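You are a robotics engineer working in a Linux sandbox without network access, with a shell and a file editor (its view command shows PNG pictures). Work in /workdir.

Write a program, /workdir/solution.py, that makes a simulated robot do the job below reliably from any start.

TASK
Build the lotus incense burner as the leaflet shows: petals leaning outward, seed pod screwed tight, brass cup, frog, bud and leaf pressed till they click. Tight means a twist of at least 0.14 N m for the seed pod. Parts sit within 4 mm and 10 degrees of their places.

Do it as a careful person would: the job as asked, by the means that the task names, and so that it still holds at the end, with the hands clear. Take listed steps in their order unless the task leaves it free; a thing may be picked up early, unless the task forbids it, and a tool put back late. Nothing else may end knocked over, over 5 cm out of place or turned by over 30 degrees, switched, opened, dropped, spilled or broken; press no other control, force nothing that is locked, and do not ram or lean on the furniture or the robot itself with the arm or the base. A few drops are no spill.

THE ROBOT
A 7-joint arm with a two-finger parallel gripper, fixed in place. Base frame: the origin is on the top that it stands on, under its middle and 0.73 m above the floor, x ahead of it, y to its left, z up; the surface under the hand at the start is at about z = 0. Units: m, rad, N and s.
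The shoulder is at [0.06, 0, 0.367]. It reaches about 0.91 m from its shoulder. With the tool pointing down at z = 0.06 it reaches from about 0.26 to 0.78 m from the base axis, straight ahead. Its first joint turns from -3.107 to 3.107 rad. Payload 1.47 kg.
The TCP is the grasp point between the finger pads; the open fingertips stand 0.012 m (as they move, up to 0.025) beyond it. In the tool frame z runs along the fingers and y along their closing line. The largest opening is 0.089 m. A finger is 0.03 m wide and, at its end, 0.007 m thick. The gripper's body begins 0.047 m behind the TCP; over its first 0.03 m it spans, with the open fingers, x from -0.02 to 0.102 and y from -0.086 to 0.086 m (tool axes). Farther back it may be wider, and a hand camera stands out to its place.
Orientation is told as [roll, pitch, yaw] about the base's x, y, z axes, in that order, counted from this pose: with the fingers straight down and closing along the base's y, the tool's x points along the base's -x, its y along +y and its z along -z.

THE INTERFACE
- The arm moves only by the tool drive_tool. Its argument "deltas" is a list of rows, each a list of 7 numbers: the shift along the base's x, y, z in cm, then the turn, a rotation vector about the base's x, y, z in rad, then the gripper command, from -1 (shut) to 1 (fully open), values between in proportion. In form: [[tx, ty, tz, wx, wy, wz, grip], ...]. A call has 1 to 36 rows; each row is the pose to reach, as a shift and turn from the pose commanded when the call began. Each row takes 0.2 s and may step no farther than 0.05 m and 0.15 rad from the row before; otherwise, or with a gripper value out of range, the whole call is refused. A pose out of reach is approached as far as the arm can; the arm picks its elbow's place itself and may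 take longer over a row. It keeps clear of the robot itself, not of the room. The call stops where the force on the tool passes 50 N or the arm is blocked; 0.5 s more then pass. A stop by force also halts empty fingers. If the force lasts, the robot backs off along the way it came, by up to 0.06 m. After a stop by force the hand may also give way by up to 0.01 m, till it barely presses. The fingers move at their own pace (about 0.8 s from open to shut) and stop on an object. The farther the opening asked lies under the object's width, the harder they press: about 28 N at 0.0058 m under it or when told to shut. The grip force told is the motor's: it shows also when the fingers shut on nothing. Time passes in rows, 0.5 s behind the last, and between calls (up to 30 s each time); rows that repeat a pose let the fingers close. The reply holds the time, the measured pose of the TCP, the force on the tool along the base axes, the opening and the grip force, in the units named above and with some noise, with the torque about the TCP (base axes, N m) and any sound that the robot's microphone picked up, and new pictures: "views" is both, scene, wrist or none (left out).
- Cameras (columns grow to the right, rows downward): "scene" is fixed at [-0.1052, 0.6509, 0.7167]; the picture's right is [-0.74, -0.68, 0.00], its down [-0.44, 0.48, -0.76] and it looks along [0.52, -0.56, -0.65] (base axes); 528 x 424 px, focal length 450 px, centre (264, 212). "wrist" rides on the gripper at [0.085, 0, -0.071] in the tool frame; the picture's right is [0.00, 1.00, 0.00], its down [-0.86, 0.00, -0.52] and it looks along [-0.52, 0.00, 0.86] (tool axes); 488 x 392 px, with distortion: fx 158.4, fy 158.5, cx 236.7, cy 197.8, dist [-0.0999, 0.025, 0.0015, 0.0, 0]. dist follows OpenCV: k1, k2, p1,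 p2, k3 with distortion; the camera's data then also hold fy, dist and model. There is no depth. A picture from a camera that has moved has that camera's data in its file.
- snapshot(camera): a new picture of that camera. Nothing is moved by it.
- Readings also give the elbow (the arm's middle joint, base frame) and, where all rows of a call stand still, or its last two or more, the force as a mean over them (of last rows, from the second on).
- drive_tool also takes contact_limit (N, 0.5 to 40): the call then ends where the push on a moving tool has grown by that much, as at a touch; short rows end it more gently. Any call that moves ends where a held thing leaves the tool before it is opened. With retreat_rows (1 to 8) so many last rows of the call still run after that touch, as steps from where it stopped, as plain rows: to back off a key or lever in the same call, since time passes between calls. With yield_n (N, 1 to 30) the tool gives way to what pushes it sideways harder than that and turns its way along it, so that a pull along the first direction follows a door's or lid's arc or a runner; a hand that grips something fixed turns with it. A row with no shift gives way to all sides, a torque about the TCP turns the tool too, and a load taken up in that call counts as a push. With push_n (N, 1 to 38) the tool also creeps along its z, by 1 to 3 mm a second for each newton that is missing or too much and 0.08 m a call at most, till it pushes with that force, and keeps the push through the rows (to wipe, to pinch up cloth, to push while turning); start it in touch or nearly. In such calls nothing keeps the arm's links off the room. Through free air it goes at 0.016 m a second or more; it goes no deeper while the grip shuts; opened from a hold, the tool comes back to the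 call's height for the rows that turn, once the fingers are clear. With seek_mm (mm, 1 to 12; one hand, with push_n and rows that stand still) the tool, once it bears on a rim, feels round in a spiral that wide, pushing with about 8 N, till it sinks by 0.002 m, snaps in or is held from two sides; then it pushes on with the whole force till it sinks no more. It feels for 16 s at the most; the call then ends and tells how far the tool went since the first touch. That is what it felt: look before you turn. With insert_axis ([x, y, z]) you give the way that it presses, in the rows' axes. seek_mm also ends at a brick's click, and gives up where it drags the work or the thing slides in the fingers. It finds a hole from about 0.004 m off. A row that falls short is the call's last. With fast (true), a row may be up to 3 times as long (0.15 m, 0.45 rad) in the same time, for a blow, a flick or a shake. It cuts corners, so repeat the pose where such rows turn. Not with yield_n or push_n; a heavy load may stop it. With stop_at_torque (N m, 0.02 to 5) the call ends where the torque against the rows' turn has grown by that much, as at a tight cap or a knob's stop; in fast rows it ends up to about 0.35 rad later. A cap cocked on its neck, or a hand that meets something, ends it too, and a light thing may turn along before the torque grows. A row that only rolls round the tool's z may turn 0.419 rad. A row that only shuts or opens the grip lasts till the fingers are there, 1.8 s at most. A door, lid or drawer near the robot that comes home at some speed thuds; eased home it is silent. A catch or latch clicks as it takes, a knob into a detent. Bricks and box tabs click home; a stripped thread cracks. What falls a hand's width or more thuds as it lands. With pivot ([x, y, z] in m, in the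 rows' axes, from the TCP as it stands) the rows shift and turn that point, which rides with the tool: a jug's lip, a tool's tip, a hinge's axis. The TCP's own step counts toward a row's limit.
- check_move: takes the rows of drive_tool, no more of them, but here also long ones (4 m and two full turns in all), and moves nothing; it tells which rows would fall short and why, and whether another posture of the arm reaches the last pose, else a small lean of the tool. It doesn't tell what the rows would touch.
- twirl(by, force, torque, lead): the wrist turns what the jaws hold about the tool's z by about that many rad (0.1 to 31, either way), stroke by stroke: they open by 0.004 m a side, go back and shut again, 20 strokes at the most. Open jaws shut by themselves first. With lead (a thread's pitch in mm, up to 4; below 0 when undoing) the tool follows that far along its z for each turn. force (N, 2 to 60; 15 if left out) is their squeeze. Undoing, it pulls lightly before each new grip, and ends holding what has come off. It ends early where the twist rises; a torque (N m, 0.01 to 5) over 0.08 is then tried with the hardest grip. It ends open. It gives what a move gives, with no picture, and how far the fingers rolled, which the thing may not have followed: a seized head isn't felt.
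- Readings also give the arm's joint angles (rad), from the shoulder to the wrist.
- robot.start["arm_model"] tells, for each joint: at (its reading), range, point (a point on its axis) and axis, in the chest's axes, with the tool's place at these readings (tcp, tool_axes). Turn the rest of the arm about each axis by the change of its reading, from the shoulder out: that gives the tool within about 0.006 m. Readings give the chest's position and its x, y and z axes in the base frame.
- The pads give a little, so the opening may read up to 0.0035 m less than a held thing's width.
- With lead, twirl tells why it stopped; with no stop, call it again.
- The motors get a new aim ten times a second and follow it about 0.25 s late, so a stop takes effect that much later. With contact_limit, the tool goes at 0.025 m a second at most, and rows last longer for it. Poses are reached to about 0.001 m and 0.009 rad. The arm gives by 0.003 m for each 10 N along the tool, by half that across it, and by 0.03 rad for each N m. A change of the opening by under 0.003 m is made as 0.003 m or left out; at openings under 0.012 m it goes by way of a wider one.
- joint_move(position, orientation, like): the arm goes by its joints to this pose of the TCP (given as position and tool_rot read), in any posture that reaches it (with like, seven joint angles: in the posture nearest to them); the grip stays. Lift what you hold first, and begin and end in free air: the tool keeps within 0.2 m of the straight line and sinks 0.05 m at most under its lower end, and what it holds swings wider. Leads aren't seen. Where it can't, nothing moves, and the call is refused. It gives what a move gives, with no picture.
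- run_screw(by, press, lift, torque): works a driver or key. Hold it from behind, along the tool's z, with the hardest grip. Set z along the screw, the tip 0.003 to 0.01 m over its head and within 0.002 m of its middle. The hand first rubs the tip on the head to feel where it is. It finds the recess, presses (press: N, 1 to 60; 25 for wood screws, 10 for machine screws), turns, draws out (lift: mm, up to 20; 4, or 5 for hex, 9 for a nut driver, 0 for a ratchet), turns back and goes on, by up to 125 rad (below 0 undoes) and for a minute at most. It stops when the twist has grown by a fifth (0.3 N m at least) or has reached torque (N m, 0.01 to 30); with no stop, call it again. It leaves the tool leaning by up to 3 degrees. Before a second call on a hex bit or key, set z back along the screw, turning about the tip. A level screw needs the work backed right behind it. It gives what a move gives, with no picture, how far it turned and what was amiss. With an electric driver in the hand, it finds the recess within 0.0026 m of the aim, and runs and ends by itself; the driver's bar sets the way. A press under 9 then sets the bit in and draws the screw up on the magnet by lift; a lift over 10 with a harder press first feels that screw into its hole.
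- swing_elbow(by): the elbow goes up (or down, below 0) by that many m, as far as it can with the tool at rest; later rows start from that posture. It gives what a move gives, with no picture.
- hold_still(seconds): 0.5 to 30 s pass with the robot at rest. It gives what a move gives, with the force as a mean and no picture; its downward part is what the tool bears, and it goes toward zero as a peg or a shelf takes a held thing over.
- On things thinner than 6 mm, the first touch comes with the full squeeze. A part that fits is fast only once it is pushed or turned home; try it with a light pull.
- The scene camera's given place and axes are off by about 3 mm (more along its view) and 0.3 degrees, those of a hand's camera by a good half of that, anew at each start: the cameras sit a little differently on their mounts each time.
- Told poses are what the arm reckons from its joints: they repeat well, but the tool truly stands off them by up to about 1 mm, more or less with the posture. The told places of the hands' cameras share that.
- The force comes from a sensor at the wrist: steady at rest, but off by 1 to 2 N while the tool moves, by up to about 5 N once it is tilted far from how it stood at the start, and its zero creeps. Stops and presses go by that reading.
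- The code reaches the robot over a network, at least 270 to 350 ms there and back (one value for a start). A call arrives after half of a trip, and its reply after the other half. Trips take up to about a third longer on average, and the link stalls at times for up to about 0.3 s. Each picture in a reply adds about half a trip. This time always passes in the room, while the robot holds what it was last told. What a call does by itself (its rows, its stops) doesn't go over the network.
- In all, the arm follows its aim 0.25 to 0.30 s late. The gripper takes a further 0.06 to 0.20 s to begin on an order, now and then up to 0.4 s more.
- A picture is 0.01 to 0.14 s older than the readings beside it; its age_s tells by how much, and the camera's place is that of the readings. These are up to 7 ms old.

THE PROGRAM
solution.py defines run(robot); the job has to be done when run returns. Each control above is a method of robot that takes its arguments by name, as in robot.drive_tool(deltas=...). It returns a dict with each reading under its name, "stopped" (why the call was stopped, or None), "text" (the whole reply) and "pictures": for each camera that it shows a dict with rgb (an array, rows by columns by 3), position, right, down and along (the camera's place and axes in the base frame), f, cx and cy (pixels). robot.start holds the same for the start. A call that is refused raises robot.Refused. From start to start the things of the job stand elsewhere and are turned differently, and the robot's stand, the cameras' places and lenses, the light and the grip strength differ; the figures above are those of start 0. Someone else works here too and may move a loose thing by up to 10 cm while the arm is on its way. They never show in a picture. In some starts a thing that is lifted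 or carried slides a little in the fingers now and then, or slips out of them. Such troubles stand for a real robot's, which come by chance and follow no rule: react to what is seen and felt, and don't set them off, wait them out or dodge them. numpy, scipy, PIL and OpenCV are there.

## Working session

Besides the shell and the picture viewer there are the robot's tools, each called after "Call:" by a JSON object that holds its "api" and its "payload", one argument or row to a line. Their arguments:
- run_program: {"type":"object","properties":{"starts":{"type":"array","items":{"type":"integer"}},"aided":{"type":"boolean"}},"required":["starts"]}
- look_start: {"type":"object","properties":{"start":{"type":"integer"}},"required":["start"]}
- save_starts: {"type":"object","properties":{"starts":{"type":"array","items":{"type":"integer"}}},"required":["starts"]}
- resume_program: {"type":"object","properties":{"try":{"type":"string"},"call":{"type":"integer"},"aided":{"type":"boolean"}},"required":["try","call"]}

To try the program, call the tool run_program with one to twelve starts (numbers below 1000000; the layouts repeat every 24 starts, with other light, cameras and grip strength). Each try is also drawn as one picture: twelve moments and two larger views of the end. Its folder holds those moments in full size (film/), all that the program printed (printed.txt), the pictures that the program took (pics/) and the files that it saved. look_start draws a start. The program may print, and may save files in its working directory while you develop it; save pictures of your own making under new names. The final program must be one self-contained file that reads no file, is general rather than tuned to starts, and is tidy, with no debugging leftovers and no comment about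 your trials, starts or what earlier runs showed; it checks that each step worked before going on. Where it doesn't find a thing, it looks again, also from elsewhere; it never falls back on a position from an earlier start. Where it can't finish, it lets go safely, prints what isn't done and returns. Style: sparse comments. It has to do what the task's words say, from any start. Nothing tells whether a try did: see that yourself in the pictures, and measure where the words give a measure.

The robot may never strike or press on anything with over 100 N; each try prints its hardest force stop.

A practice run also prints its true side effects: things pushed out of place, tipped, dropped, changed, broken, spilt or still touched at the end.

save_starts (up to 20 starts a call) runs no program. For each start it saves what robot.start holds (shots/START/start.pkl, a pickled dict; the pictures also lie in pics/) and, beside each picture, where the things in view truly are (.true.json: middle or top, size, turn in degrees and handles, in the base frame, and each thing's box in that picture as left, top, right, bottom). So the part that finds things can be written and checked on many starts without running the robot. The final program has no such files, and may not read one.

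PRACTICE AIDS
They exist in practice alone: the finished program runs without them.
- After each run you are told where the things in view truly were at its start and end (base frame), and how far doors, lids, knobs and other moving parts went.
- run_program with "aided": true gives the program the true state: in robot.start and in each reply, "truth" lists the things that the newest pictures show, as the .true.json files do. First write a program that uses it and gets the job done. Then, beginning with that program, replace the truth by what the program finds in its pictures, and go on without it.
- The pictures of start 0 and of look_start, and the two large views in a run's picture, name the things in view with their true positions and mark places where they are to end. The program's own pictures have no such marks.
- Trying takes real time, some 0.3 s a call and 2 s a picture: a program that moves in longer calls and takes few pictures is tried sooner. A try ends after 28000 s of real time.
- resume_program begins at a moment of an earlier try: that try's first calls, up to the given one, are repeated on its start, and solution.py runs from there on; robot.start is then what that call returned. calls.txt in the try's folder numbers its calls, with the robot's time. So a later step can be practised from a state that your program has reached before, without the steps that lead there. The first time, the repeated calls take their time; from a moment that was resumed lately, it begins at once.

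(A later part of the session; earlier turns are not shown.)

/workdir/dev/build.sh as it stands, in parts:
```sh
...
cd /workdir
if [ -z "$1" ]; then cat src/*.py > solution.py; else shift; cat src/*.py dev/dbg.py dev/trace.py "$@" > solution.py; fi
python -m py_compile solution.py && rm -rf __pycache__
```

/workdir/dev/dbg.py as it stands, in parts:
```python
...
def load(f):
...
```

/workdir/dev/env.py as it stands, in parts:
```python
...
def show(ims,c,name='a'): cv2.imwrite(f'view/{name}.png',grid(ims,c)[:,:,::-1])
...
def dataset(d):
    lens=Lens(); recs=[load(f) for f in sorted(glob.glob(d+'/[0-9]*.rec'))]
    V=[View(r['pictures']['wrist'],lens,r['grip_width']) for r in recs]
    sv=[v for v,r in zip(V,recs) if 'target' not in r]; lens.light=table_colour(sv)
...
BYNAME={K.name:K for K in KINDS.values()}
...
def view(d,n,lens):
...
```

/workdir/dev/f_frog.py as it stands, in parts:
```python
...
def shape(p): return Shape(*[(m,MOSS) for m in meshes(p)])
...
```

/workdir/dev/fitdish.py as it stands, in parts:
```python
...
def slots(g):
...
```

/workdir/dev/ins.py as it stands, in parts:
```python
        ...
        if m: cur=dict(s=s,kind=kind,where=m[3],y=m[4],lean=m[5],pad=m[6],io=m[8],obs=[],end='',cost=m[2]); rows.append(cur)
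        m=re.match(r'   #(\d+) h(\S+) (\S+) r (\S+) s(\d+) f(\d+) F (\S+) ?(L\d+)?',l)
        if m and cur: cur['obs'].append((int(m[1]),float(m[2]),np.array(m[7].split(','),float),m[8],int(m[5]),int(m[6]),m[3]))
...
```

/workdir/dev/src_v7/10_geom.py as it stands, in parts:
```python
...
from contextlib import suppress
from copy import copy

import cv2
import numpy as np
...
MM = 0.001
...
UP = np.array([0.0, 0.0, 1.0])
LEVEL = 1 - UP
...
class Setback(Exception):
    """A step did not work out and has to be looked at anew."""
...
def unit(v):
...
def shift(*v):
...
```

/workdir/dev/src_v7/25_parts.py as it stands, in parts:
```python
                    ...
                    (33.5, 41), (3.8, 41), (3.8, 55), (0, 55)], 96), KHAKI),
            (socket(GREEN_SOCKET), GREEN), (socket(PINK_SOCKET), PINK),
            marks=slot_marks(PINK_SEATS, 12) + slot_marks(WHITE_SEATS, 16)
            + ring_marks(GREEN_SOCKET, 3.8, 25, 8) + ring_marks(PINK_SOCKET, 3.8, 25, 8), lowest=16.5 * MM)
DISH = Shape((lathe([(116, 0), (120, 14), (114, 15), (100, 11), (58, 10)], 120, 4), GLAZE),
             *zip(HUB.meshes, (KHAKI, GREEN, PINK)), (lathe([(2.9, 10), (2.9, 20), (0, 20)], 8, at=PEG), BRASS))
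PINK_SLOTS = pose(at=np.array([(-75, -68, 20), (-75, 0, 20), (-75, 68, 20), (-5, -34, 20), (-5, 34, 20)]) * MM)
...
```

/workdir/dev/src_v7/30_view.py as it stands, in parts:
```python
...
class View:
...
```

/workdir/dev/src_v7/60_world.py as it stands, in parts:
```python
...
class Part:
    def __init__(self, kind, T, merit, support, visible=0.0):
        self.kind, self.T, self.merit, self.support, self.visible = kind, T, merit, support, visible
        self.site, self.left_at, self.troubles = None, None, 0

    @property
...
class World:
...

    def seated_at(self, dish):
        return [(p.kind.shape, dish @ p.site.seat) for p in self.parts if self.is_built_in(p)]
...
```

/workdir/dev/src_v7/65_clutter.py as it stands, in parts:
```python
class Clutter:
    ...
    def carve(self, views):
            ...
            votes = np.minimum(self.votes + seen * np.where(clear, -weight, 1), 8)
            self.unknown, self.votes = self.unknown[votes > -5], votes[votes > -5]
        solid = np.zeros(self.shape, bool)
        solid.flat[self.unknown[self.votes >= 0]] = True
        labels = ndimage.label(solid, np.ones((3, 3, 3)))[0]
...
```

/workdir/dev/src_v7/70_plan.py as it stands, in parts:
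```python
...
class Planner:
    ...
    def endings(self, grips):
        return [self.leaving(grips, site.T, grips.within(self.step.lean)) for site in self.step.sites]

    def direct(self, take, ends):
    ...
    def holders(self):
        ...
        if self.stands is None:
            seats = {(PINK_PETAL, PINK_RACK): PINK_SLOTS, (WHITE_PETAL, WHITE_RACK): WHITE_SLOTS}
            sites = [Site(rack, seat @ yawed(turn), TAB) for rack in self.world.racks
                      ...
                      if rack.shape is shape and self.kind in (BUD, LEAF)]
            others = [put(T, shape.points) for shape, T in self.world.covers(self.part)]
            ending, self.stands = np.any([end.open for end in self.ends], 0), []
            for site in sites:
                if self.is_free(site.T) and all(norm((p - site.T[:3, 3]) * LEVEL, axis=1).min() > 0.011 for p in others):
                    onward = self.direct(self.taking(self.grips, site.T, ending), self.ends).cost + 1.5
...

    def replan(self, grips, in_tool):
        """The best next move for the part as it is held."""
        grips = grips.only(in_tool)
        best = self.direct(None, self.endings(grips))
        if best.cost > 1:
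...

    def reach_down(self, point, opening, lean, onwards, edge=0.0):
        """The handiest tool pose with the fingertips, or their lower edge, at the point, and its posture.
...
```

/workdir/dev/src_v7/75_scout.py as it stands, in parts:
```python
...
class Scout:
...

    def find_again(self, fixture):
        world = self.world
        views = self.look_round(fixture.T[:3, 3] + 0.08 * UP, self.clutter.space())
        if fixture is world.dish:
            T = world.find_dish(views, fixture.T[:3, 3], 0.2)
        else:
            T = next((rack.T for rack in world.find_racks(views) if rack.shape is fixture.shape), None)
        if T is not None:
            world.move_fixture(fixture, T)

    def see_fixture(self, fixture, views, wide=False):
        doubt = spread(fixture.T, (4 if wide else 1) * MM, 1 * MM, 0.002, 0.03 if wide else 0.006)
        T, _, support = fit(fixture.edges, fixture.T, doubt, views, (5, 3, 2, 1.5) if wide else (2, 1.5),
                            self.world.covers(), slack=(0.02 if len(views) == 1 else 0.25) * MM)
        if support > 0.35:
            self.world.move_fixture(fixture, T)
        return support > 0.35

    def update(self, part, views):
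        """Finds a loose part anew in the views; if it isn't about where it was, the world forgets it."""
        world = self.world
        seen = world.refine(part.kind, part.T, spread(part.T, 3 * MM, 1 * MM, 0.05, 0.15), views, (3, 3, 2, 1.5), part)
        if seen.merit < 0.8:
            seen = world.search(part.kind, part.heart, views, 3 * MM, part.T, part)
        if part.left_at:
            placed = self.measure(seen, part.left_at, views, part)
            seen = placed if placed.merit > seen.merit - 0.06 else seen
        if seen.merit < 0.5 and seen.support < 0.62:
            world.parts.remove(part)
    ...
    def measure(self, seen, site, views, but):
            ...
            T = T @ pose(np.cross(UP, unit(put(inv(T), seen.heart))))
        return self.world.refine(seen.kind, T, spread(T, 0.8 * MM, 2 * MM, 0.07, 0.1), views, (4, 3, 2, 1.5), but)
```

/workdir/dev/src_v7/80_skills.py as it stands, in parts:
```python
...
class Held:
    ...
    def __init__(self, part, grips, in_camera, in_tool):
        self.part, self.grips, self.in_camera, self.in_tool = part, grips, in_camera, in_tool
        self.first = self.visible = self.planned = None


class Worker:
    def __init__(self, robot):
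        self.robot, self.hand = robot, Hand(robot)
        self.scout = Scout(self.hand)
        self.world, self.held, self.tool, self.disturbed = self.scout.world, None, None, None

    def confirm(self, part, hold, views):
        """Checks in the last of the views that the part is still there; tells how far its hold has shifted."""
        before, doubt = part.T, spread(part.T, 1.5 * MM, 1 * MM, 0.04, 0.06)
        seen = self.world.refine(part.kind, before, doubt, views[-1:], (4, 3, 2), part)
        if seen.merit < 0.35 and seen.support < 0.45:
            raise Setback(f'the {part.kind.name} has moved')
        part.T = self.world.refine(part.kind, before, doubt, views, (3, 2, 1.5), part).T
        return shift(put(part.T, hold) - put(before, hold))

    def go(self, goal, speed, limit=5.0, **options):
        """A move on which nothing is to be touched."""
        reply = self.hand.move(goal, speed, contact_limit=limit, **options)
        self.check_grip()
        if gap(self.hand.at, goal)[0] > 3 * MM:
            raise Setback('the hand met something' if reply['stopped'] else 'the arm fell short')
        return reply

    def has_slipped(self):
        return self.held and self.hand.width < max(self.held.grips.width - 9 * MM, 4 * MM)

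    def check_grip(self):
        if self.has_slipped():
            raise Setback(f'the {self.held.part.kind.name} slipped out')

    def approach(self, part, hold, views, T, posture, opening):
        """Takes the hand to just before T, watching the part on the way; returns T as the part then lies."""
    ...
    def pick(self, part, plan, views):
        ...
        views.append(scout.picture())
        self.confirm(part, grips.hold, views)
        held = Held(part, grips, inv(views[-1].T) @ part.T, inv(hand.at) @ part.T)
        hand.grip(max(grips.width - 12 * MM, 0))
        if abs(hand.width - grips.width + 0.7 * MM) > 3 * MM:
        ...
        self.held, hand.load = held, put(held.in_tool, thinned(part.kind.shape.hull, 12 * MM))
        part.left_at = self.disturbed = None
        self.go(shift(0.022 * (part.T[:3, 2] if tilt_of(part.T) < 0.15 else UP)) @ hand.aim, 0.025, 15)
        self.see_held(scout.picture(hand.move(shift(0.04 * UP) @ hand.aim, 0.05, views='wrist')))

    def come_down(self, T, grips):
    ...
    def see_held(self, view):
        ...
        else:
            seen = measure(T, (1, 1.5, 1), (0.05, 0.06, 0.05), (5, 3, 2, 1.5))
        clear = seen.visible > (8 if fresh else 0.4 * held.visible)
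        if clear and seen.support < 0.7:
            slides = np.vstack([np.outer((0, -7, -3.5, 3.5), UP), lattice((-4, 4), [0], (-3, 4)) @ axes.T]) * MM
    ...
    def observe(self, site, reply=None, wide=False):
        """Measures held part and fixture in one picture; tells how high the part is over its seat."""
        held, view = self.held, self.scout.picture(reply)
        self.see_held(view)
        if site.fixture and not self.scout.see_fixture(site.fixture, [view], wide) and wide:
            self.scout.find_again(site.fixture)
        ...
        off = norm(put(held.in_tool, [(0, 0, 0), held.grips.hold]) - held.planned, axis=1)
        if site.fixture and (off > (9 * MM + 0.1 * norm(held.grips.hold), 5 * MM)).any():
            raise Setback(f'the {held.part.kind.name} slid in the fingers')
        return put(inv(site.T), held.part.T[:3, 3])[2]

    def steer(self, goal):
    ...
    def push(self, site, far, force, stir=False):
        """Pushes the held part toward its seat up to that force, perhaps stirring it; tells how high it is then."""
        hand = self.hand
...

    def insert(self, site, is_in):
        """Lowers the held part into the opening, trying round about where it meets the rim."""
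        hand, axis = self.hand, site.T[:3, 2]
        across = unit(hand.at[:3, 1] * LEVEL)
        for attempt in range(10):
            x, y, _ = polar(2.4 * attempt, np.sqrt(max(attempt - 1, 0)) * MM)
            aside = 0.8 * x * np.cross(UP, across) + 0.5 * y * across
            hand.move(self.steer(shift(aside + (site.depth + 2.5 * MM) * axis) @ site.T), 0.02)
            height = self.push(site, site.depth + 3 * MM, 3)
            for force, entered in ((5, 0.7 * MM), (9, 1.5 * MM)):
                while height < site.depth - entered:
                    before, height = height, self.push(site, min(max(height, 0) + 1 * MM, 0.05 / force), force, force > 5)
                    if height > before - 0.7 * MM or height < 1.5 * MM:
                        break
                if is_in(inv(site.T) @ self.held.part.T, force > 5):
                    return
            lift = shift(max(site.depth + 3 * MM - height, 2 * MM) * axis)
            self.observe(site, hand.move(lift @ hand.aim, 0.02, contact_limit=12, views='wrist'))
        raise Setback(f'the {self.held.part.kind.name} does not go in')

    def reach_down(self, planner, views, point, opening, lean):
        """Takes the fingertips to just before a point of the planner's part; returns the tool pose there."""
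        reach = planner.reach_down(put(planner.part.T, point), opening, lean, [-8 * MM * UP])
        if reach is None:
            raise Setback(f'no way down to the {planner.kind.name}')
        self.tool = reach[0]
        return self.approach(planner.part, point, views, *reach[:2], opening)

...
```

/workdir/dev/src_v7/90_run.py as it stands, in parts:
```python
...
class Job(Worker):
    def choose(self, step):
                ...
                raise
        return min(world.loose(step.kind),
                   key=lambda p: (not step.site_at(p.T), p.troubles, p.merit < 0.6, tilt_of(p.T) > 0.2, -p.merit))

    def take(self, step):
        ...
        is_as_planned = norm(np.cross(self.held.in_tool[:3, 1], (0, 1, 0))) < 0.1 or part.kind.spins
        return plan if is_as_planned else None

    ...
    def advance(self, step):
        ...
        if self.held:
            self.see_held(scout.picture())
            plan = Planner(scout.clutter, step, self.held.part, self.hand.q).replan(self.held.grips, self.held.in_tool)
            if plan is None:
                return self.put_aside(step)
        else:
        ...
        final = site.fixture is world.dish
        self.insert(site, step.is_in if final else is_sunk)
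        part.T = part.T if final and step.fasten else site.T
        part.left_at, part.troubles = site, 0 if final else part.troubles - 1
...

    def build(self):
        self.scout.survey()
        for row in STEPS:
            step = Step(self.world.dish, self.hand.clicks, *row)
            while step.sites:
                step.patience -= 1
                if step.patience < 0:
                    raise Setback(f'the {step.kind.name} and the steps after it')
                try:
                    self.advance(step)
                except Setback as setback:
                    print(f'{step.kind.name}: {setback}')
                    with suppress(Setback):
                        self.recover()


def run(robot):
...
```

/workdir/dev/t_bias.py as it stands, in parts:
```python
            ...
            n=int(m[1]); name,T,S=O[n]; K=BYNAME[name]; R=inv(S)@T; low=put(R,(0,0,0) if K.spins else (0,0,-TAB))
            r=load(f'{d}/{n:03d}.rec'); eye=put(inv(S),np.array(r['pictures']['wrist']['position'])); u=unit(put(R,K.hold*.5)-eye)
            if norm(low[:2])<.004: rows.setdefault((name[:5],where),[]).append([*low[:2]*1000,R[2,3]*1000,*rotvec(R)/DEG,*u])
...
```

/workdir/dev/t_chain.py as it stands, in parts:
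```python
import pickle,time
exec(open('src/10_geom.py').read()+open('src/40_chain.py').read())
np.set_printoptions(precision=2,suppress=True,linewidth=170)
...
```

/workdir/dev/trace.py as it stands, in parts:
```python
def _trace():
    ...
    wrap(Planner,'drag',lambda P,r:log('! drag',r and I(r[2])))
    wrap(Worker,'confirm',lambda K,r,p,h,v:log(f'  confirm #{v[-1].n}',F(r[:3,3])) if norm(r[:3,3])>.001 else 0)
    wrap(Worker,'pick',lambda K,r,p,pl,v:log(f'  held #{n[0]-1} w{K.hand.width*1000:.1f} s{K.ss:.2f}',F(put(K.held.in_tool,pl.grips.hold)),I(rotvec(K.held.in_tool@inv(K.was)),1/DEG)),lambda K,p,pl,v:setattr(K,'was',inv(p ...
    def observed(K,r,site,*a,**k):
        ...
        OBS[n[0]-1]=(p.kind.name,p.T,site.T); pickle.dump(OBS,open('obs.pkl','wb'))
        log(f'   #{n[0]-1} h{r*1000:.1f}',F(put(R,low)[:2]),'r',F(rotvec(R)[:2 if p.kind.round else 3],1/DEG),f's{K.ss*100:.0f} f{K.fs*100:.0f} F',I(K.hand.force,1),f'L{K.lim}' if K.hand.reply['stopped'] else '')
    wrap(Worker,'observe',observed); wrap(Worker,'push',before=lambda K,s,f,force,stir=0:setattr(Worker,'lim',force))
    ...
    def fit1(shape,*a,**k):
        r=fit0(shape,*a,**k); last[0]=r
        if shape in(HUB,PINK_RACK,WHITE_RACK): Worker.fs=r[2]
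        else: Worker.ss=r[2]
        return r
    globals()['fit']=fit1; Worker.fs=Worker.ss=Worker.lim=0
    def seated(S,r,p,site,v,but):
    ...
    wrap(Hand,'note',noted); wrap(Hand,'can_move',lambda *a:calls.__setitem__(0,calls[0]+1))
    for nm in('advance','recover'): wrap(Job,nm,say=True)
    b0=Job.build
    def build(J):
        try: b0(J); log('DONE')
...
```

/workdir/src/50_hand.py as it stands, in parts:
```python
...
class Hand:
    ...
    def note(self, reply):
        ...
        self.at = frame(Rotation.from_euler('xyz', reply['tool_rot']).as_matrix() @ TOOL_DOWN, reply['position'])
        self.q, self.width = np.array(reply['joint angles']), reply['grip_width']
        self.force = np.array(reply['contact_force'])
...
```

```bash
cd /workdir; export OMP_NUM_THREADS=1; python - <<'E'
exec(open('dev/sub.py').read())
sub('src/10_geom.py','from copy import copy\n','from copy import copy\nfrom functools import partial\n')
# ---- parts: the peg helps to locate the dish
sub('src/25_parts.py','''            (socket(GREEN_SOCKET), GREEN), (socket(PINK_SOCKET), PINK),
''','''            (socket(GREEN_SOCKET), GREEN), (socket(PINK_SOCKET), PINK),
            (lathe([(2.9, 10), (2.9, 20), (0, 20)], 12, at=PEG), BRASS),
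''','''             *zip(HUB.meshes, (KHAKI, GREEN, PINK)), (lathe([(2.9, 10), (2.9, 20), (0, 20)], 8, at=PEG), BRASS))''','''             *zip(HUB.meshes, HUB.paints))''')
# ---- world
sub('src/60_world.py','''        self.site, self.left_at, self.troubles = None, None, 0
''','''        self.site, self.left_at, self.troubles, self.is_slotted = None, None, 0, False
''','''    def seated_at(self, dish):''','''    def slots(self, kind):
        """The slots or holes of the racks that take that kind of part."""
        sites = []
        for rack in self.racks:
            petal, seats, hole = RACK_PLACES[rack.shape]
            if kind is petal:
                sites += [Site(rack, seat @ yawed(turn), TAB) for seat in seats for turn in (0, np.pi)]
            elif kind in (BUD, LEAF):
                sites.append(Site(rack, shift(np.multiply((*hole, 3), MM)), kind.stem))
        return sites

    def slot_of(self, petal):
        gaps = ((site, *gap(site.T, petal.T)) for site in self.slots(petal.kind) if not petal.kind.spins)
        return next((site for site, far, turn in gaps if far < 5 * MM and turn < 0.3), None)

    def seated_at(self, dish):''')
open('src/25_parts.py','a').write('''RACK_PLACES = {PINK_RACK: (PINK_PETAL, PINK_SLOTS, PINK_HOLE), WHITE_RACK: (WHITE_PETAL, WHITE_SLOTS, WHITE_HOLE)}
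''')
s=open('src/25_parts.py').read().replace(')\n\nRACK_PLACES',')\nRACK_PLACES').rstrip('\n')+'\n\n'; open('src/25_parts.py','w').write(s)
# ---- scout
cut('src/75_scout.py','    def find_again(self','    def update(self','''    def find_again(self, fixture):
        world = self.world
        views = self.look_round(fixture.T[:3, 3] + 0.08 * UP, self.clutter.space(), world.random.uniform(-0.4, 0.4))
        if self.see_fixture(fixture, views, True) > 0.6:
            return
        if fixture is world.dish:
            T = world.find_dish(views, fixture.T[:3, 3], 0.2)
        else:
            T = next((rack.T for rack in world.find_racks(views) if rack.shape is fixture.shape), None)
        if T is not None:
            world.move_fixture(fixture, T)
            self.see_fixture(fixture, views, True)

    def see_fixture(self, fixture, views, wide=False):
        """Locates the dish or a rack anew; tells how well it fits, or 0.5 where too little of it shows."""
        flat = shift(fixture.T[:3, 3] * LEVEL) @ yawed(heading(fixture.T[:3, 0]))
        doubt = spread(flat, (4 if wide else 1) * MM, 0.7 * MM, 0.002, 0.03 if wide else 0.006)
        T, visible, support = fit(fixture.edges, flat, doubt, views, (5, 3, 2, 1.5) if wide else (2, 1.5),
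                                  self.world.covers(), slack=(0.02 if len(views) == 1 else 0.25) * MM)
        if support > 0.35 and visible > (15 if wide else 4):
            self.world.move_fixture(fixture, T)
        return support if visible > 25 else 0.5

''')
sub('src/75_scout.py','''        if part.left_at:
            placed = self.measure(seen, part.left_at, views, part)
            seen = placed if placed.merit > seen.merit - 0.06 else seen
''','''        site, part.is_slotted = world.slot_of(seen) or part.left_at, False
        if site:
            placed = self.measure(seen, site, views, part)
            if placed.merit > seen.merit - 0.06:
                seen, part.is_slotted = placed, not part.kind.spins
''','''        if part.left_at:
            self.see_fixture(part.left_at.fixture, views, True)
''','''        site = world.slot_of(part) or part.left_at
        if site:
            self.see_fixture(site.fixture, views, True)
''','''        return self.world.refine(seen.kind, T, spread(T, 0.8 * MM, 2 * MM, 0.07, 0.1), views, (4, 3, 2, 1.5), but)''',
'''        doubt = spread(T, 0.8 * MM, 2 * MM, *((0.07, 0.1) if seen.kind.spins else (0.03, 0.012)))
        return self.world.refine(seen.kind, T, doubt, views, (4, 3, 2, 1.5), but)''')
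# ---- planner
cut('src/70_plan.py',"            seats = {(PINK_PETAL, PINK_RACK)","            others = [put(T","")
sub('src/70_plan.py','''            for site in sites:
                if self.is_free''','''            for site in self.world.slots(self.kind):
                if self.is_free''','''        return [self.leaving(grips, site.T, grips.within(self.step.lean)) for site in self.step.sites]
''','''        """The grips that can be had at each empty seat; there are none where another part has fallen on it."""
        points = thinned(self.kind.shape.points, 4 * MM)
        others = [put(part.T, points) for part in self.world.loose(self.kind) if part is not self.part]
        others = cKDTree(np.vstack([-UP, *others]))
        return [self.leaving(grips, site.T, grips.within(self.step.lean) & (others.query(put(site.T, points))[0].min() > 5 * MM))
                for site in self.step.sites]
''','''    def replan(self, grips, in_tool):
        """The best next move for the part as it is held."""
        grips = grips.only(in_tool)
''','''    def replan(self, grips, in_tool, is_hopeless):
        """The best next move for the part as it is held; from a hopeless grip it is only set down."""
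        grips = grips.only(in_tool)
        if is_hopeless:
            return min(self.restings(grips, None), key=lambda plan: plan.cost, default=None)
''')
# ---- skills
sub('src/80_skills.py','''        self.first = self.visible = self.planned = None

''','''        self.first = self.visible = self.planned = None
        self.failures = 0


class Misfit:
    """Guesses at the error (x, y, z, yaw) in a held part's measured pose against a site, weighed by where it stalls."""

    def __init__(self, kind, site, eye, random):
        count, self.depth, self.random = 3000, site.depth, random
        ray = np.r_[unit(-put(inv(site.T), eye)), 0]
        self.errors = random.standard_t(5, (count, 4)) * (0.45 * MM, 0.45 * MM, 0.5 * MM, 0.025 * (not kind.spins))
        self.errors += random.standard_t(5, (count, 1)) * ray * (1.6 if kind in (BUD, LEAF, FROG) else 0.9) * MM
        self.weights, self.corner = np.ones(count), np.array([kind.holds[-1][1] / 2, 3 * MM])
        self.play = MM if kind in (BUD, LEAF) else 0

    def overlap(self, place):
        off = np.abs(place - self.errors)
        return (off[..., :2] + off[..., 3:] * self.corner).max(-1) - self.play

    def likeliest(self):
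        """Where to aim the part, as a shift and turn from its seat."""
        places = self.errors[self.random.choice(len(self.errors), 100, p=self.weights / self.weights.sum())]
        places = np.vstack([np.zeros(4), places])
        chances = np.exp(-(np.maximum(self.overlap(places[:, None]), 0) / MM) ** 2) @ self.weights
        x, y, _, yaw = places[chances.argmax()]
        return shift(x, y, 0) @ yawed(yaw)

    def stalled(self, off, foot):
        """Takes in a stall at that measured pose; a chamfer lets a near miss sink in a little."""
        overlap = self.overlap(np.r_[put(off, foot)[:2], 0, rotvec(off)[2] * self.errors[:, 3].any()])
        sunk = self.depth - off[2, 3] + self.errors[:, 2] - np.interp(overlap, (0.6 * MM, 1.6 * MM), (3 * MM, 0))
        self.weights *= (np.exp(-(sunk / (1.1 * MM)) ** 2) + 0.1) * np.interp(overlap, (0.4 * MM, 1.1 * MM), (0.15, 1))

''')
cut('src/80_skills.py','    def confirm(self','    def go(self','''    def confirm(self, part, hold, views, in_sight=True):
        """Checks in the last of the views that the part is still there; tells how far its hold has shifted."""
        before = part.T
        doubt = spread(before, 1.5 * MM, 1 * MM, *((0.01, 0.004) if part.is_slotted else (0.04, 0.06)))
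        seen = self.world.refine(part.kind, before, doubt, views[-1:], (4, 3, 2), part)
        if seen.merit > 0.35 or seen.support > 0.45:
            part.T = self.world.refine(part.kind, before, doubt, views, (3, 2, 1.5), part).T
        elif in_sight:
            raise Setback(f'the {part.kind.name} has moved')
        return shift(put(part.T, hold) - put(before, hold))

''')
sub('src/80_skills.py','''        return self.held and self.hand.width < max(self.held.grips.width - 9 * MM, 4 * MM)
''','''        return self.held and self.hand.width < max(self.hand.opening + 1.5 * MM, 3.5 * MM)

    def is_loosely_held(self):
        return self.hand.width < self.held.grips.width - 5 * MM
''','''        self.confirm(part, grips.hold, views)
        held = Held(part, grips, inv(views[-1].T) @ part.T, inv(hand.at) @ part.T)
''','''        self.confirm(part, grips.hold, views, False)
        held, free = Held(part, grips, inv(views[-1].T) @ part.T, inv(hand.at) @ part.T), hand.force[2]
''','''        part.left_at = self.disturbed = None
        self.go(shift(0.022 * (part.T[:3, 2] if tilt_of(part.T) < 0.15 else UP)) @ hand.aim, 0.025, 15)
        self.see_held(scout.picture(hand.move(shift(0.04 * UP) @ hand.aim, 0.05, views='wrist')))
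''','''        self.draw_out(part, free)
        part.left_at = self.disturbed = None
        self.see_held(scout.picture(hand.move(shift(0.04 * UP) @ hand.aim, 0.05, views='wrist')))

    def draw_out(self, part, free):
        """Lifts the part, a stem set upright first; if it binds and takes the rack along, it is put back and rocked."""
        hand, kind = self.hand, part.kind
        start, axis = hand.aim, part.T[:3, 2] if part.is_slotted else UP
        foot = put(part.T, kind.stem * (0.5 if kind.spins else -0.5) * UP)
        if kind in (BUD, LEAF) and tilt_of(part.T) < 0.25:
            start = about(foot, np.cross(part.T[:3, 2], UP)) @ start
        for attempt in range(6):
            rocked = about(foot, polar(2.4 * attempt, min(attempt, 1) * (0.05 if kind.spins else 0.02))) @ start
            if max(gap(hand.aim, rocked)) > 0.002:
                hand.move(rocked, 0.01, contact_limit=8)
            self.go(shift(0.022 * axis) @ hand.aim, 0.025, 15)
            if hand.force[2] > free - 1.5:
                return
            hand.move(rocked, 0.02, contact_limit=10)
        self.let_go(8 * MM)
        raise Setback(f'the {kind.name} sticks')
''','''        else:
            seen = measure(T, (1, 1.5, 1), (0.05, 0.06, 0.05), (5, 3, 2, 1.5))
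''','''        else:
            skew = 0.018 if part.is_slotted else 0.05
            seen = measure(T, (1, 1.5, 1), (skew, 0.06, skew), (5, 3, 2, 1.5))
''','''        """Measures held part and fixture in one picture; tells how high the part is over its seat."""''','''        """Measures held part and fixture in one picture; returns the part's pose against its seat."""''',
'''        if site.fixture and not self.scout.see_fixture(site.fixture, [view], wide) and wide:''','''        if site.fixture and self.scout.see_fixture(site.fixture, [view], wide) < 0.35 and wide:''',
'''        if site.fixture and (off > (9 * MM + 0.1 * norm(held.grips.hold), 5 * MM)).any():
            raise Setback(f'the {held.part.kind.name} slid in the fingers')
        return put(inv(site.T), held.part.T[:3, 3])[2]
''','''        if site.fixture and ((off > (9 * MM + 0.1 * norm(held.grips.hold), 5 * MM)).any() or self.is_loosely_held()):
            raise Setback(f'the {held.part.kind.name} slid in the fingers')
        return inv(site.T) @ held.part.T
''','''perhaps stirring it; tells how high it is then."""''','''perhaps stirring it; returns its pose there."""''')
cut('src/80_skills.py','    def insert(self','    def reach_down(self','''    def insert(self, site, is_in):
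        """Lowers the held part into the opening, learning from each stall where that may be."""
        hand, kind, axis = self.hand, self.held.part.kind, site.T[:3, 2]
        misfit = Misfit(kind, site, put(hand.at, CAMERA[:3, 3]), self.world.random)
        foot, pushes = (0 * UP, ((5, 0.3 * MM), (9, 1.5 * MM))) if kind.spins else (-TAB * UP, ((5, 0.3 * MM),))

        def is_centred():
            return norm(put(off, foot)[:2]) < 3.5 * MM

        for _ in range(10):
            hand.move(self.steer(site.T @ shift((site.depth + 2.5 * MM) * UP) @ misfit.likeliest()), 0.02)
            off = self.push(site, site.depth + 3 * MM, 3)
            misfit.stalled(off, foot)
            for force, entered in pushes:
                while 1.5 * MM < off[2, 3] < site.depth - entered and is_centred():
                    height = off[2, 3]
                    off = self.push(site, min(height + 1 * MM, 0.05 / force), force, force > 5)
                    if off[2, 3] > height - 0.7 * MM:
                        break
                if is_centred() and is_in(off, force == pushes[-1][0]):
                    return
            lift = shift(max(site.depth + 3 * MM - off[2, 3], 2 * MM) * axis)
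            self.observe(site, hand.move(lift @ hand.aim, 0.02, contact_limit=12, views='wrist'))
        self.held.failures += 1
        raise Setback(f'the {kind.name} does not go in')

''')
# ---- job
sub('src/90_run.py','''        return min(world.loose(step.kind),
                   key=lambda p: (not step.site_at(p.T), p.troubles, p.merit < 0.6, tilt_of(p.T) > 0.2, -p.merit))
''','''
        def rank(part):
            is_in_way = norm((part.heart - world.dish.T[:3, 3]) * LEVEL) < 0.12
            return (not step.site_at(part.T), part.troubles - 2 * is_in_way, part.merit < 0.6, tilt_of(part.T) > 0.2,
                    -part.merit)
        return min(world.loose(step.kind), key=rank)
''','''            self.see_held(scout.picture())
            plan = Planner(scout.clutter, step, self.held.part, self.hand.q).replan(self.held.grips, self.held.in_tool)
''','''            self.see_held(scout.picture())
            held, planner = self.held, Planner(scout.clutter, step, self.held.part, self.hand.q)
            plan = planner.replan(held.grips, held.in_tool, held.failures > 1 or self.is_loosely_held())
''','''        return plan if is_as_planned else None''','''        return plan if is_as_planned and not self.is_loosely_held() else None''','''        self.insert(site, step.is_in if final else is_sunk)
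''','''        self.insert(site, step.is_in if final else is_sunk)
''','''    def build(self):
        self.scout.survey()
        for row in STEPS:
            step = Step(self.world.dish, self.hand.clicks, *row)
            while step.sites:
                step.patience -= 1
                if step.patience < 0:
                    raise''','''    def build(self):
        self.scout.survey()
        for row in STEPS:
            step = Step(self.world.dish, self.hand.clicks, *row)
            while step.sites:
                step.patience -= 1
                if step.patience < 0:
                    if self.held:
                        with suppress(Setback):
                            self.put_aside(step)
                    raise''','''                    with suppress(Setback):
                        self.recover()
''','''                    with suppress(Setback):
                        self.recover()
        self.hand.move(shift(0.06 * UP) @ self.hand.aim)
''')
sub('dev/trace.py','''h{r*1000:.1f}''','''h{r[2,3]*1000:.1f}''','''f{K.fs*100:.0f} F''','''f{K.fs*100:.0f}/{K.fv:.0f} F''','Worker.fs=r[2]','Worker.fs,Worker.fv=r[2],r[1]','Worker.fs=Worker.ss','Worker.fv=Worker.fs=Worker.ss','lambda K,r,p,h,v:log','lambda K,r,p,h,v,*a:log',
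'''    for nm in('advance','recover')''','''    wrap(Hand,'grow_route',lambda H,r,*a:log('  grow',r and len(r),a[-1]))
    call0=Hand.call
    def call(H,control,**k):
        try: return call0(H,control,**k)
        except Setback as e:
            if 'like' in k: log('  refused',I(H.at[:3,3]),'>',I(k['position']),'q',I(k['like'],100))
            raise
    Hand.call=call
    wrap(Worker,'draw_out',lambda K,r,p,f:calls[0]-K.c0>2 and log('  rocked',calls[0]-K.c0),lambda K,*a:setattr(K,'c0',calls[0]))
    for nm in('advance','recover')''')
sub('dev/ins.py',r"f(\d+) F",r"f(\d+)\S* F")
E
cat > dev/t_fix.py <<'E'
exec(open('dev/env.py').read()); import re
# fixture fit on the observations that had a poor one
for d in sorted(glob.glob('runs/030_start*')):
    O=pickle.load(open(d+'/obs.pkl','rb')); tags=sorted(int(f[-9:-6]) for f in glob.glob(d+'/[0-9]*.state')); out=[]
    for l in open(d+'/log.txt'):
        m=re.match(r'  (re)?plan \S+ (\w+)',l)
        if m: where=m[2]
        m=re.match(r'   #(\d+) h(\S+).* f(\d+)',l) or re.match(r'! #(\d+) c(\d+) advance the dish or r(a)',l)
        if m and where=='dish' and (m[3]=='a' or int(m[3])<45) and len(out)<9:
            n=int(m[1]); W,K=state(d,'%03d'%max(t for t in tags if t<=n)); v=view(d,n,W.lens)
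            if n in O:
                name,T,S=O[n]; W.parts.append(Part(BYNAME[name],T,1,1))
            flat=shift(W.dish.T[:3,3]*LEVEL)@yawed(heading(W.dish.T[:3,0]))
            T,vis,s=fit(HUB,flat,spread(flat,4*MM,.7*MM,.002,.03),[v],(5,3,2,1.5),W.covers(),slack=.02*MM)
            out.append(f"#{n} {m[2]}: v{vis:.0f} s{s*100:.0f} d{norm((T-flat)[:3,3])*1000:.1f}")
    print(d[-2:],' | '.join(out))
E
python dev/t_fix.py
```

```text
72 #333 13.7: v7 s94 d0.5 | #334 15.4: v7 s95 d0.7 | #335 13.1: v7 s91 d0.7 | #336 16.4: v7 s96 d0.4 | #337 14.6: v7 s97 d0.8 | #338 15.8: v7 s96 d0.5 | #339 14.7: v7 s94 d0.8 | #340 16.9: v7 s90 d0.6 | #341 15.0: v7 s93 d0.5
73 #294 17.6: v7 s78 d1.6 | #295 0.9: v8 s73 d1.5 | #296 0.8: v8 s94 d1.3 | #306 778: v36 s84 d1.4 | #322 844: v40 s84 d0.6 | #335 882: v35 s81 d0.7 | #339 899: v40 s81 d1.2
74 #291 16.7: v7 s90 d0.9 | #292 2.6: v8 s85 d0.5 | #293 2.6: v8 s82 d0.4 | #315 835: v44 s86 d0.7 | #329 30.8: v0 s0 d0.0 | #330 11.0: v0 s0 d0.0 | #331 8.3: v0 s0 d0.0 | #332 11.4: v0 s0 d0.0 | #333 8.8: v0 s0 d0.0
75 #611 1433: v41 s86 d1.7
76 #400 924: v38 s89 d0.6 | #413 958: v38 s88 d0.5 | #425 988: v37 s86 d0.3 | #428 994: v35 s87 d0.3 | #432 1004: v34 s91 d0.2 | #445 1038: v41 s86 d0.8 | #449 1047: v41 s86 d0.7 | #453 1056: v42 s82 d0.6
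77 #307 780: v43 s82 d1.9 | #320 812: v43 s83 d0.5 | #324 821: v43 s82 d0.8 | #328 830: v43 s82 d0.6 | #332 840: v43 s81 d0.8 | #345 878: v43 s79 d0.9 | #348 30.1: v0 s0 d0.0 | #349 11.6: v0 s0 d0.0 | #350 6.3: v0 s0 d0.0
```

```bash
cd /workdir; export OMP_NUM_THREADS=1; python - <<'E'
exec(open('dev/env.py').read())
ims=[]
for d,n in (('76',400),('77',307),('77',347),('77',348),('77',349),('72',333)):
    d='runs/030_start'+d; O=pickle.load(open(d+'/obs.pkl','rb')); tags=sorted(int(f[-9:-6]) for f in glob.glob(d+'/[0-9]*.state'))
    W,K=state(d,'%03d'%max(t for t in tags if t<=n)); v=view(d,n,W.lens)
    if n in O: W.parts.append(Part(BYNAME[O[n][0]],O[n][1],1,1))
    P=put(W.dish.T,HUB.outline(v,W.dish.T)[0]); at=v.pixels(P); m=cover_masks(v,W.covers(),put(W.dish.T,HUB.centre),HUB.size)
    ok=v.shows(P,at)&(v.read(m,at)>norm(P-v.T[:3,3],axis=1))
    im=np.clip(v.rgb*(125/v.lens.light),0,255).astype('u1').copy()
    for p,o in zip(at,ok): cv2.circle(im,tuple(p.astype(int).tolist()),1,(0,255,0) if o else (255,0,0),-1)
    cv2.putText(im,str(n),(2,12),0,.5,(255,255,0),1); ims.append(im[:330])
show(ims,3)
E
```

```text
(no output)
```

View /workdir/view/a.png

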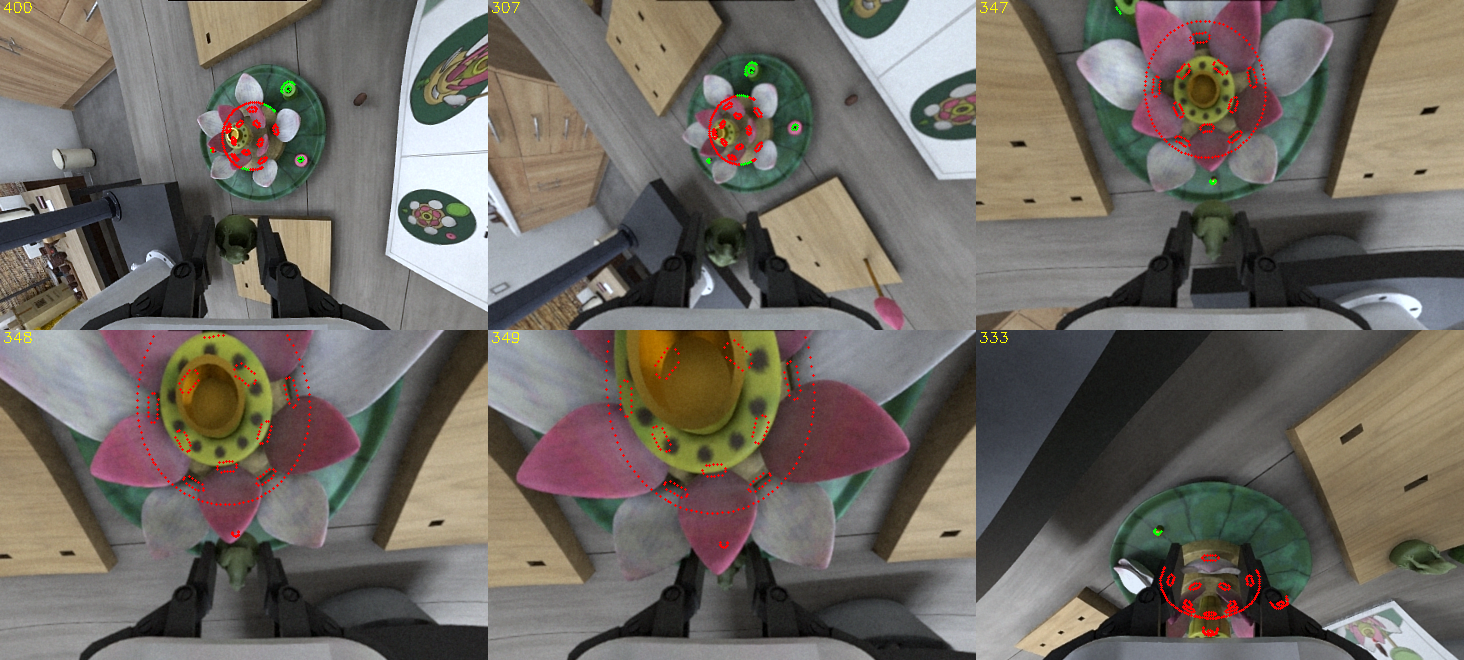

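```bash
cd /workdir; export OMP_NUM_THREADS=1; python - <<'E'
exec(open('dev/sub.py').read())
cut('src/75_scout.py',"        doubt = spread(flat, (4 if wide","        return support if",'''        for slide, spin, reaches in ((4 * MM, 0.03, (5, 3, 2, 1.5)), (1 * MM, 0.006, (2.5, 2, 1.5)))[not wide:]:
            T, visible, support = fit(fixture.edges, flat, spread(flat, slide, 0.7 * MM, 0.002, spin), views, reaches,
                                      self.world.covers(), slack=(0.02 if len(views) == 1 else 0.25) * MM)
            if visible > 25:
                break
        if support > 0.35 and visible > 4:
            self.world.move_fixture(fixture, T)
''')
E
cat > dev/t_route.py <<'E'
exec(open('dev/env.py').read())
for d,n,row in (('73',234,3),('76',340,3),('75',359,2),('73',340,4),('75',621,4),('74',229,3)):
    d='runs/030_start'+d; tag='%03d'%max(t for t in (int(f[-9:-6]) for f in glob.glob(d+'/[0-9]*.state')) if t<=n)
    W,K=state(d,tag); st=Step(W.dish,0,*STEPS[row]); st.sites=[s for s in st.sites if not any(p.site and norm(p.site.seat-s.seat)<1e-6 for p in W.parts)]
    v0=view(d,int(tag)-1,W.lens); part=min(W.loose(st.kind),key=lambda p:norm(v0.pixels(p.heart)-(237,150)))
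    t=time.time(); P=Planner(K,st,part,W.q); plan=P.plan()
    H=Hand.__new__(Hand); H.chain=W.chain; H.random=np.random.default_rng(0); r=load(f'{d}/{n:03d}.rec'); H.q=np.array(r['joint angles']); H.opening=r['grip_width']-.011
    H.load=put(inv(plan.take[0])@part.T,thinned(part.kind.shape.hull,.012)); sp=K.space(part); q=plan.leave[1]
    print(d[-2:],n,'cost %.1f'%plan.cost,plan.site.T[:3,3]*1000,'q',q,'ends',sp.travel_room(np.array([H.q,q]),H.opening,H.load)*1000,'%.0fs'%(time.time()-t),end=' '); t=time.time()
    try: print(len(H.route(q,sp)),'%.1fs'%(time.time()-t))
    except Setback as e: print(e,'%.1fs'%(time.time()-t))
print(W.chain.high,W.chain.low)
E
python dev/t_route.py
```

```text
73 234 cost 3.6 [ 258.94 -104.91   27.4 ] q [ 0.97 -0.57 -1.21  2.86  2.16 -0.63 -2.42] ends [31.52 22.23] 4s 5 0.5s
76 340 cost 3.9 [224.98 618.64  20.04] q [ 1.53  0.76 -0.16  1.53 -0.13  0.82  1.48] ends [14.8  48.61] 5s 3 0.2s
75 359 cost 7.3 [ 177.96 -254.81   19.79] q [-2.93  0.74  0.74  2.62  0.64  0.89 -2.79] ends [13.62 36.57] 26s 4 0.4s
73 340 cost 0.2 [239.43 -52.    11.98] q [ 0.59  0.25 -1.09  2.66 -2.66 -0.55 -0.23] ends [145.91  16.37] 2s 3 0.6s
75 621 cost 1.0 [178.17  64.76  11.97] q [-0.52 -0.25  0.8   2.95 -2.68 -0.41  2.93] ends [49.87 18.62] 2s 2 0.2s
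74 229 cost 0.2 [ 254.49 -220.84   27.47] q [-0.74 -0.05  0.13  2.7  -0.42  0.69 -0.7 ] ends [42.42 25.5 ] 2s 2 0.0s
[3.05 2.06 3.05 3.16 3.05 3.11 3.05] [-3.05 -2.02 -3.05 -0.05 -3.05 -1.66 -3.05]
```

```bash
cd /workdir; export OMP_NUM_THREADS=1; python - <<'E'
exec(open('dev/env.py').read())
R=np.random.default_rng(0); site=Site(None,np.eye(4),TAB); eye=np.array([-.08,0,.08])
for e in ((0,0,0,0),(2,0,-2,0),(-2,0,2,0),(2.5,0,0,0),(0,1.8,0,0),(0,0,0,.1),(1.5,-1,0,.06)):
    e=np.array(e)*(MM,MM,MM,1); ns=[]; t=time.time()
    for _ in range(20):
        M=Misfit(PINK_PETAL,site,eye,R)
        for k in range(1,21):
            A=M.likeliest(); p=np.r_[A[:2,3]+R.normal(0,.6*MM,2),0,rotvec(A)[2]]; d=np.abs(p-e)
            ov=(d[:2]+d[3]*np.array([.006,.003])).max()
            if ov<.0009 and d[3]<.06: break
            M.stalled(shift(p[0],p[1],TAB+e[2]-np.interp(ov,(.0009,.0018),(.003,0))+R.normal(0,.3*MM))@yawed(p[3]),-TAB*UP)
        ns.append(k)
    print(e*(1000,1000,1000,1),sorted(ns),'%.3f'%((time.time()-t)/sum(ns)))
E
```

```text
[0. 0. 0. 0.] [1, 1, 1, 1, 1, 1, 1, 1, 1, 1, 1, 1, 1, 1, 1, 2, 2, 2, 4, 5] 0.026
[ 2.  0. -2.  0.] [3, 3, 3, 3, 3, 3, 4, 4, 4, 4, 4, 5, 5, 5, 5, 5, 5, 5, 8, 9] 0.026
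[-2.  0.  2.  0.] [1, 2, 2, 2, 3, 3, 3, 3, 3, 3, 3, 3, 4, 4, 4, 4, 5, 5, 6, 8] 0.025
[2.5 0.  0.  0. ] [3, 5, 6, 6, 6, 6, 6, 7, 7, 7, 7, 7, 7, 8, 8, 8, 8, 8, 9, 10] 0.025
[0.  1.8 0.  0. ] [3, 4, 4, 5, 5, 6, 6, 7, 7, 7, 7, 7, 7, 7, 8, 8, 9, 9, 9, 12] 0.025
[0.  0.  0.  0.1] [11, 12, 13, 13, 14, 14, 14, 15, 17, 17, 17, 19, 19, 19, 20, 20, 20, 20, 20, 20] 0.024
[ 1.5  -1.    0.    0.06] [3, 4, 5, 6, 6, 7, 7, 7, 7, 8, 8, 8, 9, 10, 10, 10, 11, 14, 16, 17] 0.023
```

```bash
cd /workdir; sed -i 's/0.5 \* MM, 0.025 \* (not kind.spins))/0.5 * MM, 0.035 * (not kind.spins))/; s/        for _ in range(10):\n            hand.move(self.steer/XX/' src/80_skills.py; python - <<'E'
exec(open('dev/sub.py').read())
sub('src/80_skills.py','''        for _ in range(10):
            hand.move(self.steer''','''        for _ in range(12):
            hand.move(self.steer''')
E
for d in runs/030_start*; do echo $(grep "^end" $d/log.txt) $(ls $d/*.rec | wc -l) $(stat -c %y $d/000.rec | cut -c12-19) $(stat -c %y $d/log.txt | cut -c12-19); done; nproc; free -m | head -2; df -h /workdir | tail -1; dev/build.sh t
```

```text
end 2687.1 cpu 301 mem 359 512 07:13:31 07:54:44
end 3246.6 cpu 1232 mem 369 467 07:13:23 08:15:34
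end 2403.6 cpu 211 mem 359 403 07:13:24 07:47:46
end 5295.6 cpu 1915 mem 354 803 07:13:24 08:50:46
end 2945.9 cpu 408 mem 394 554 07:13:24 07:58:35
end 3752.2 cpu 528 mem 363 618 07:13:30 08:09:19
2
               total        used        free      shared  buff/cache   available
Mem:            3984         384        3401          13         454        3600
/dev/vda        252G  6.4G   75G   8% /
```

```bash
cd /workdir; python - <<'E'
exec(open('dev/sub.py').read())
sub('src/65_clutter.py','''            self.unknown, self.votes = self.unknown[votes > -5], votes[votes > -5]
''','''            self.unknown, self.votes = self.unknown[votes > -5], votes[votes > -5]
            view.cache.clear()
''')
sub('dev/trace.py',"    b0=Job.build\n","""    def limit(J,step):
        if J.hand.reply['t']>4300: step.patience=-1
    wrap(Job,'advance',before=limit)
    b0=Job.build
""")
E
dev/build.sh t; python -m pyflakes solution.py 2>&1 | head
```

```text
python3.13: No module named pyflakes
```

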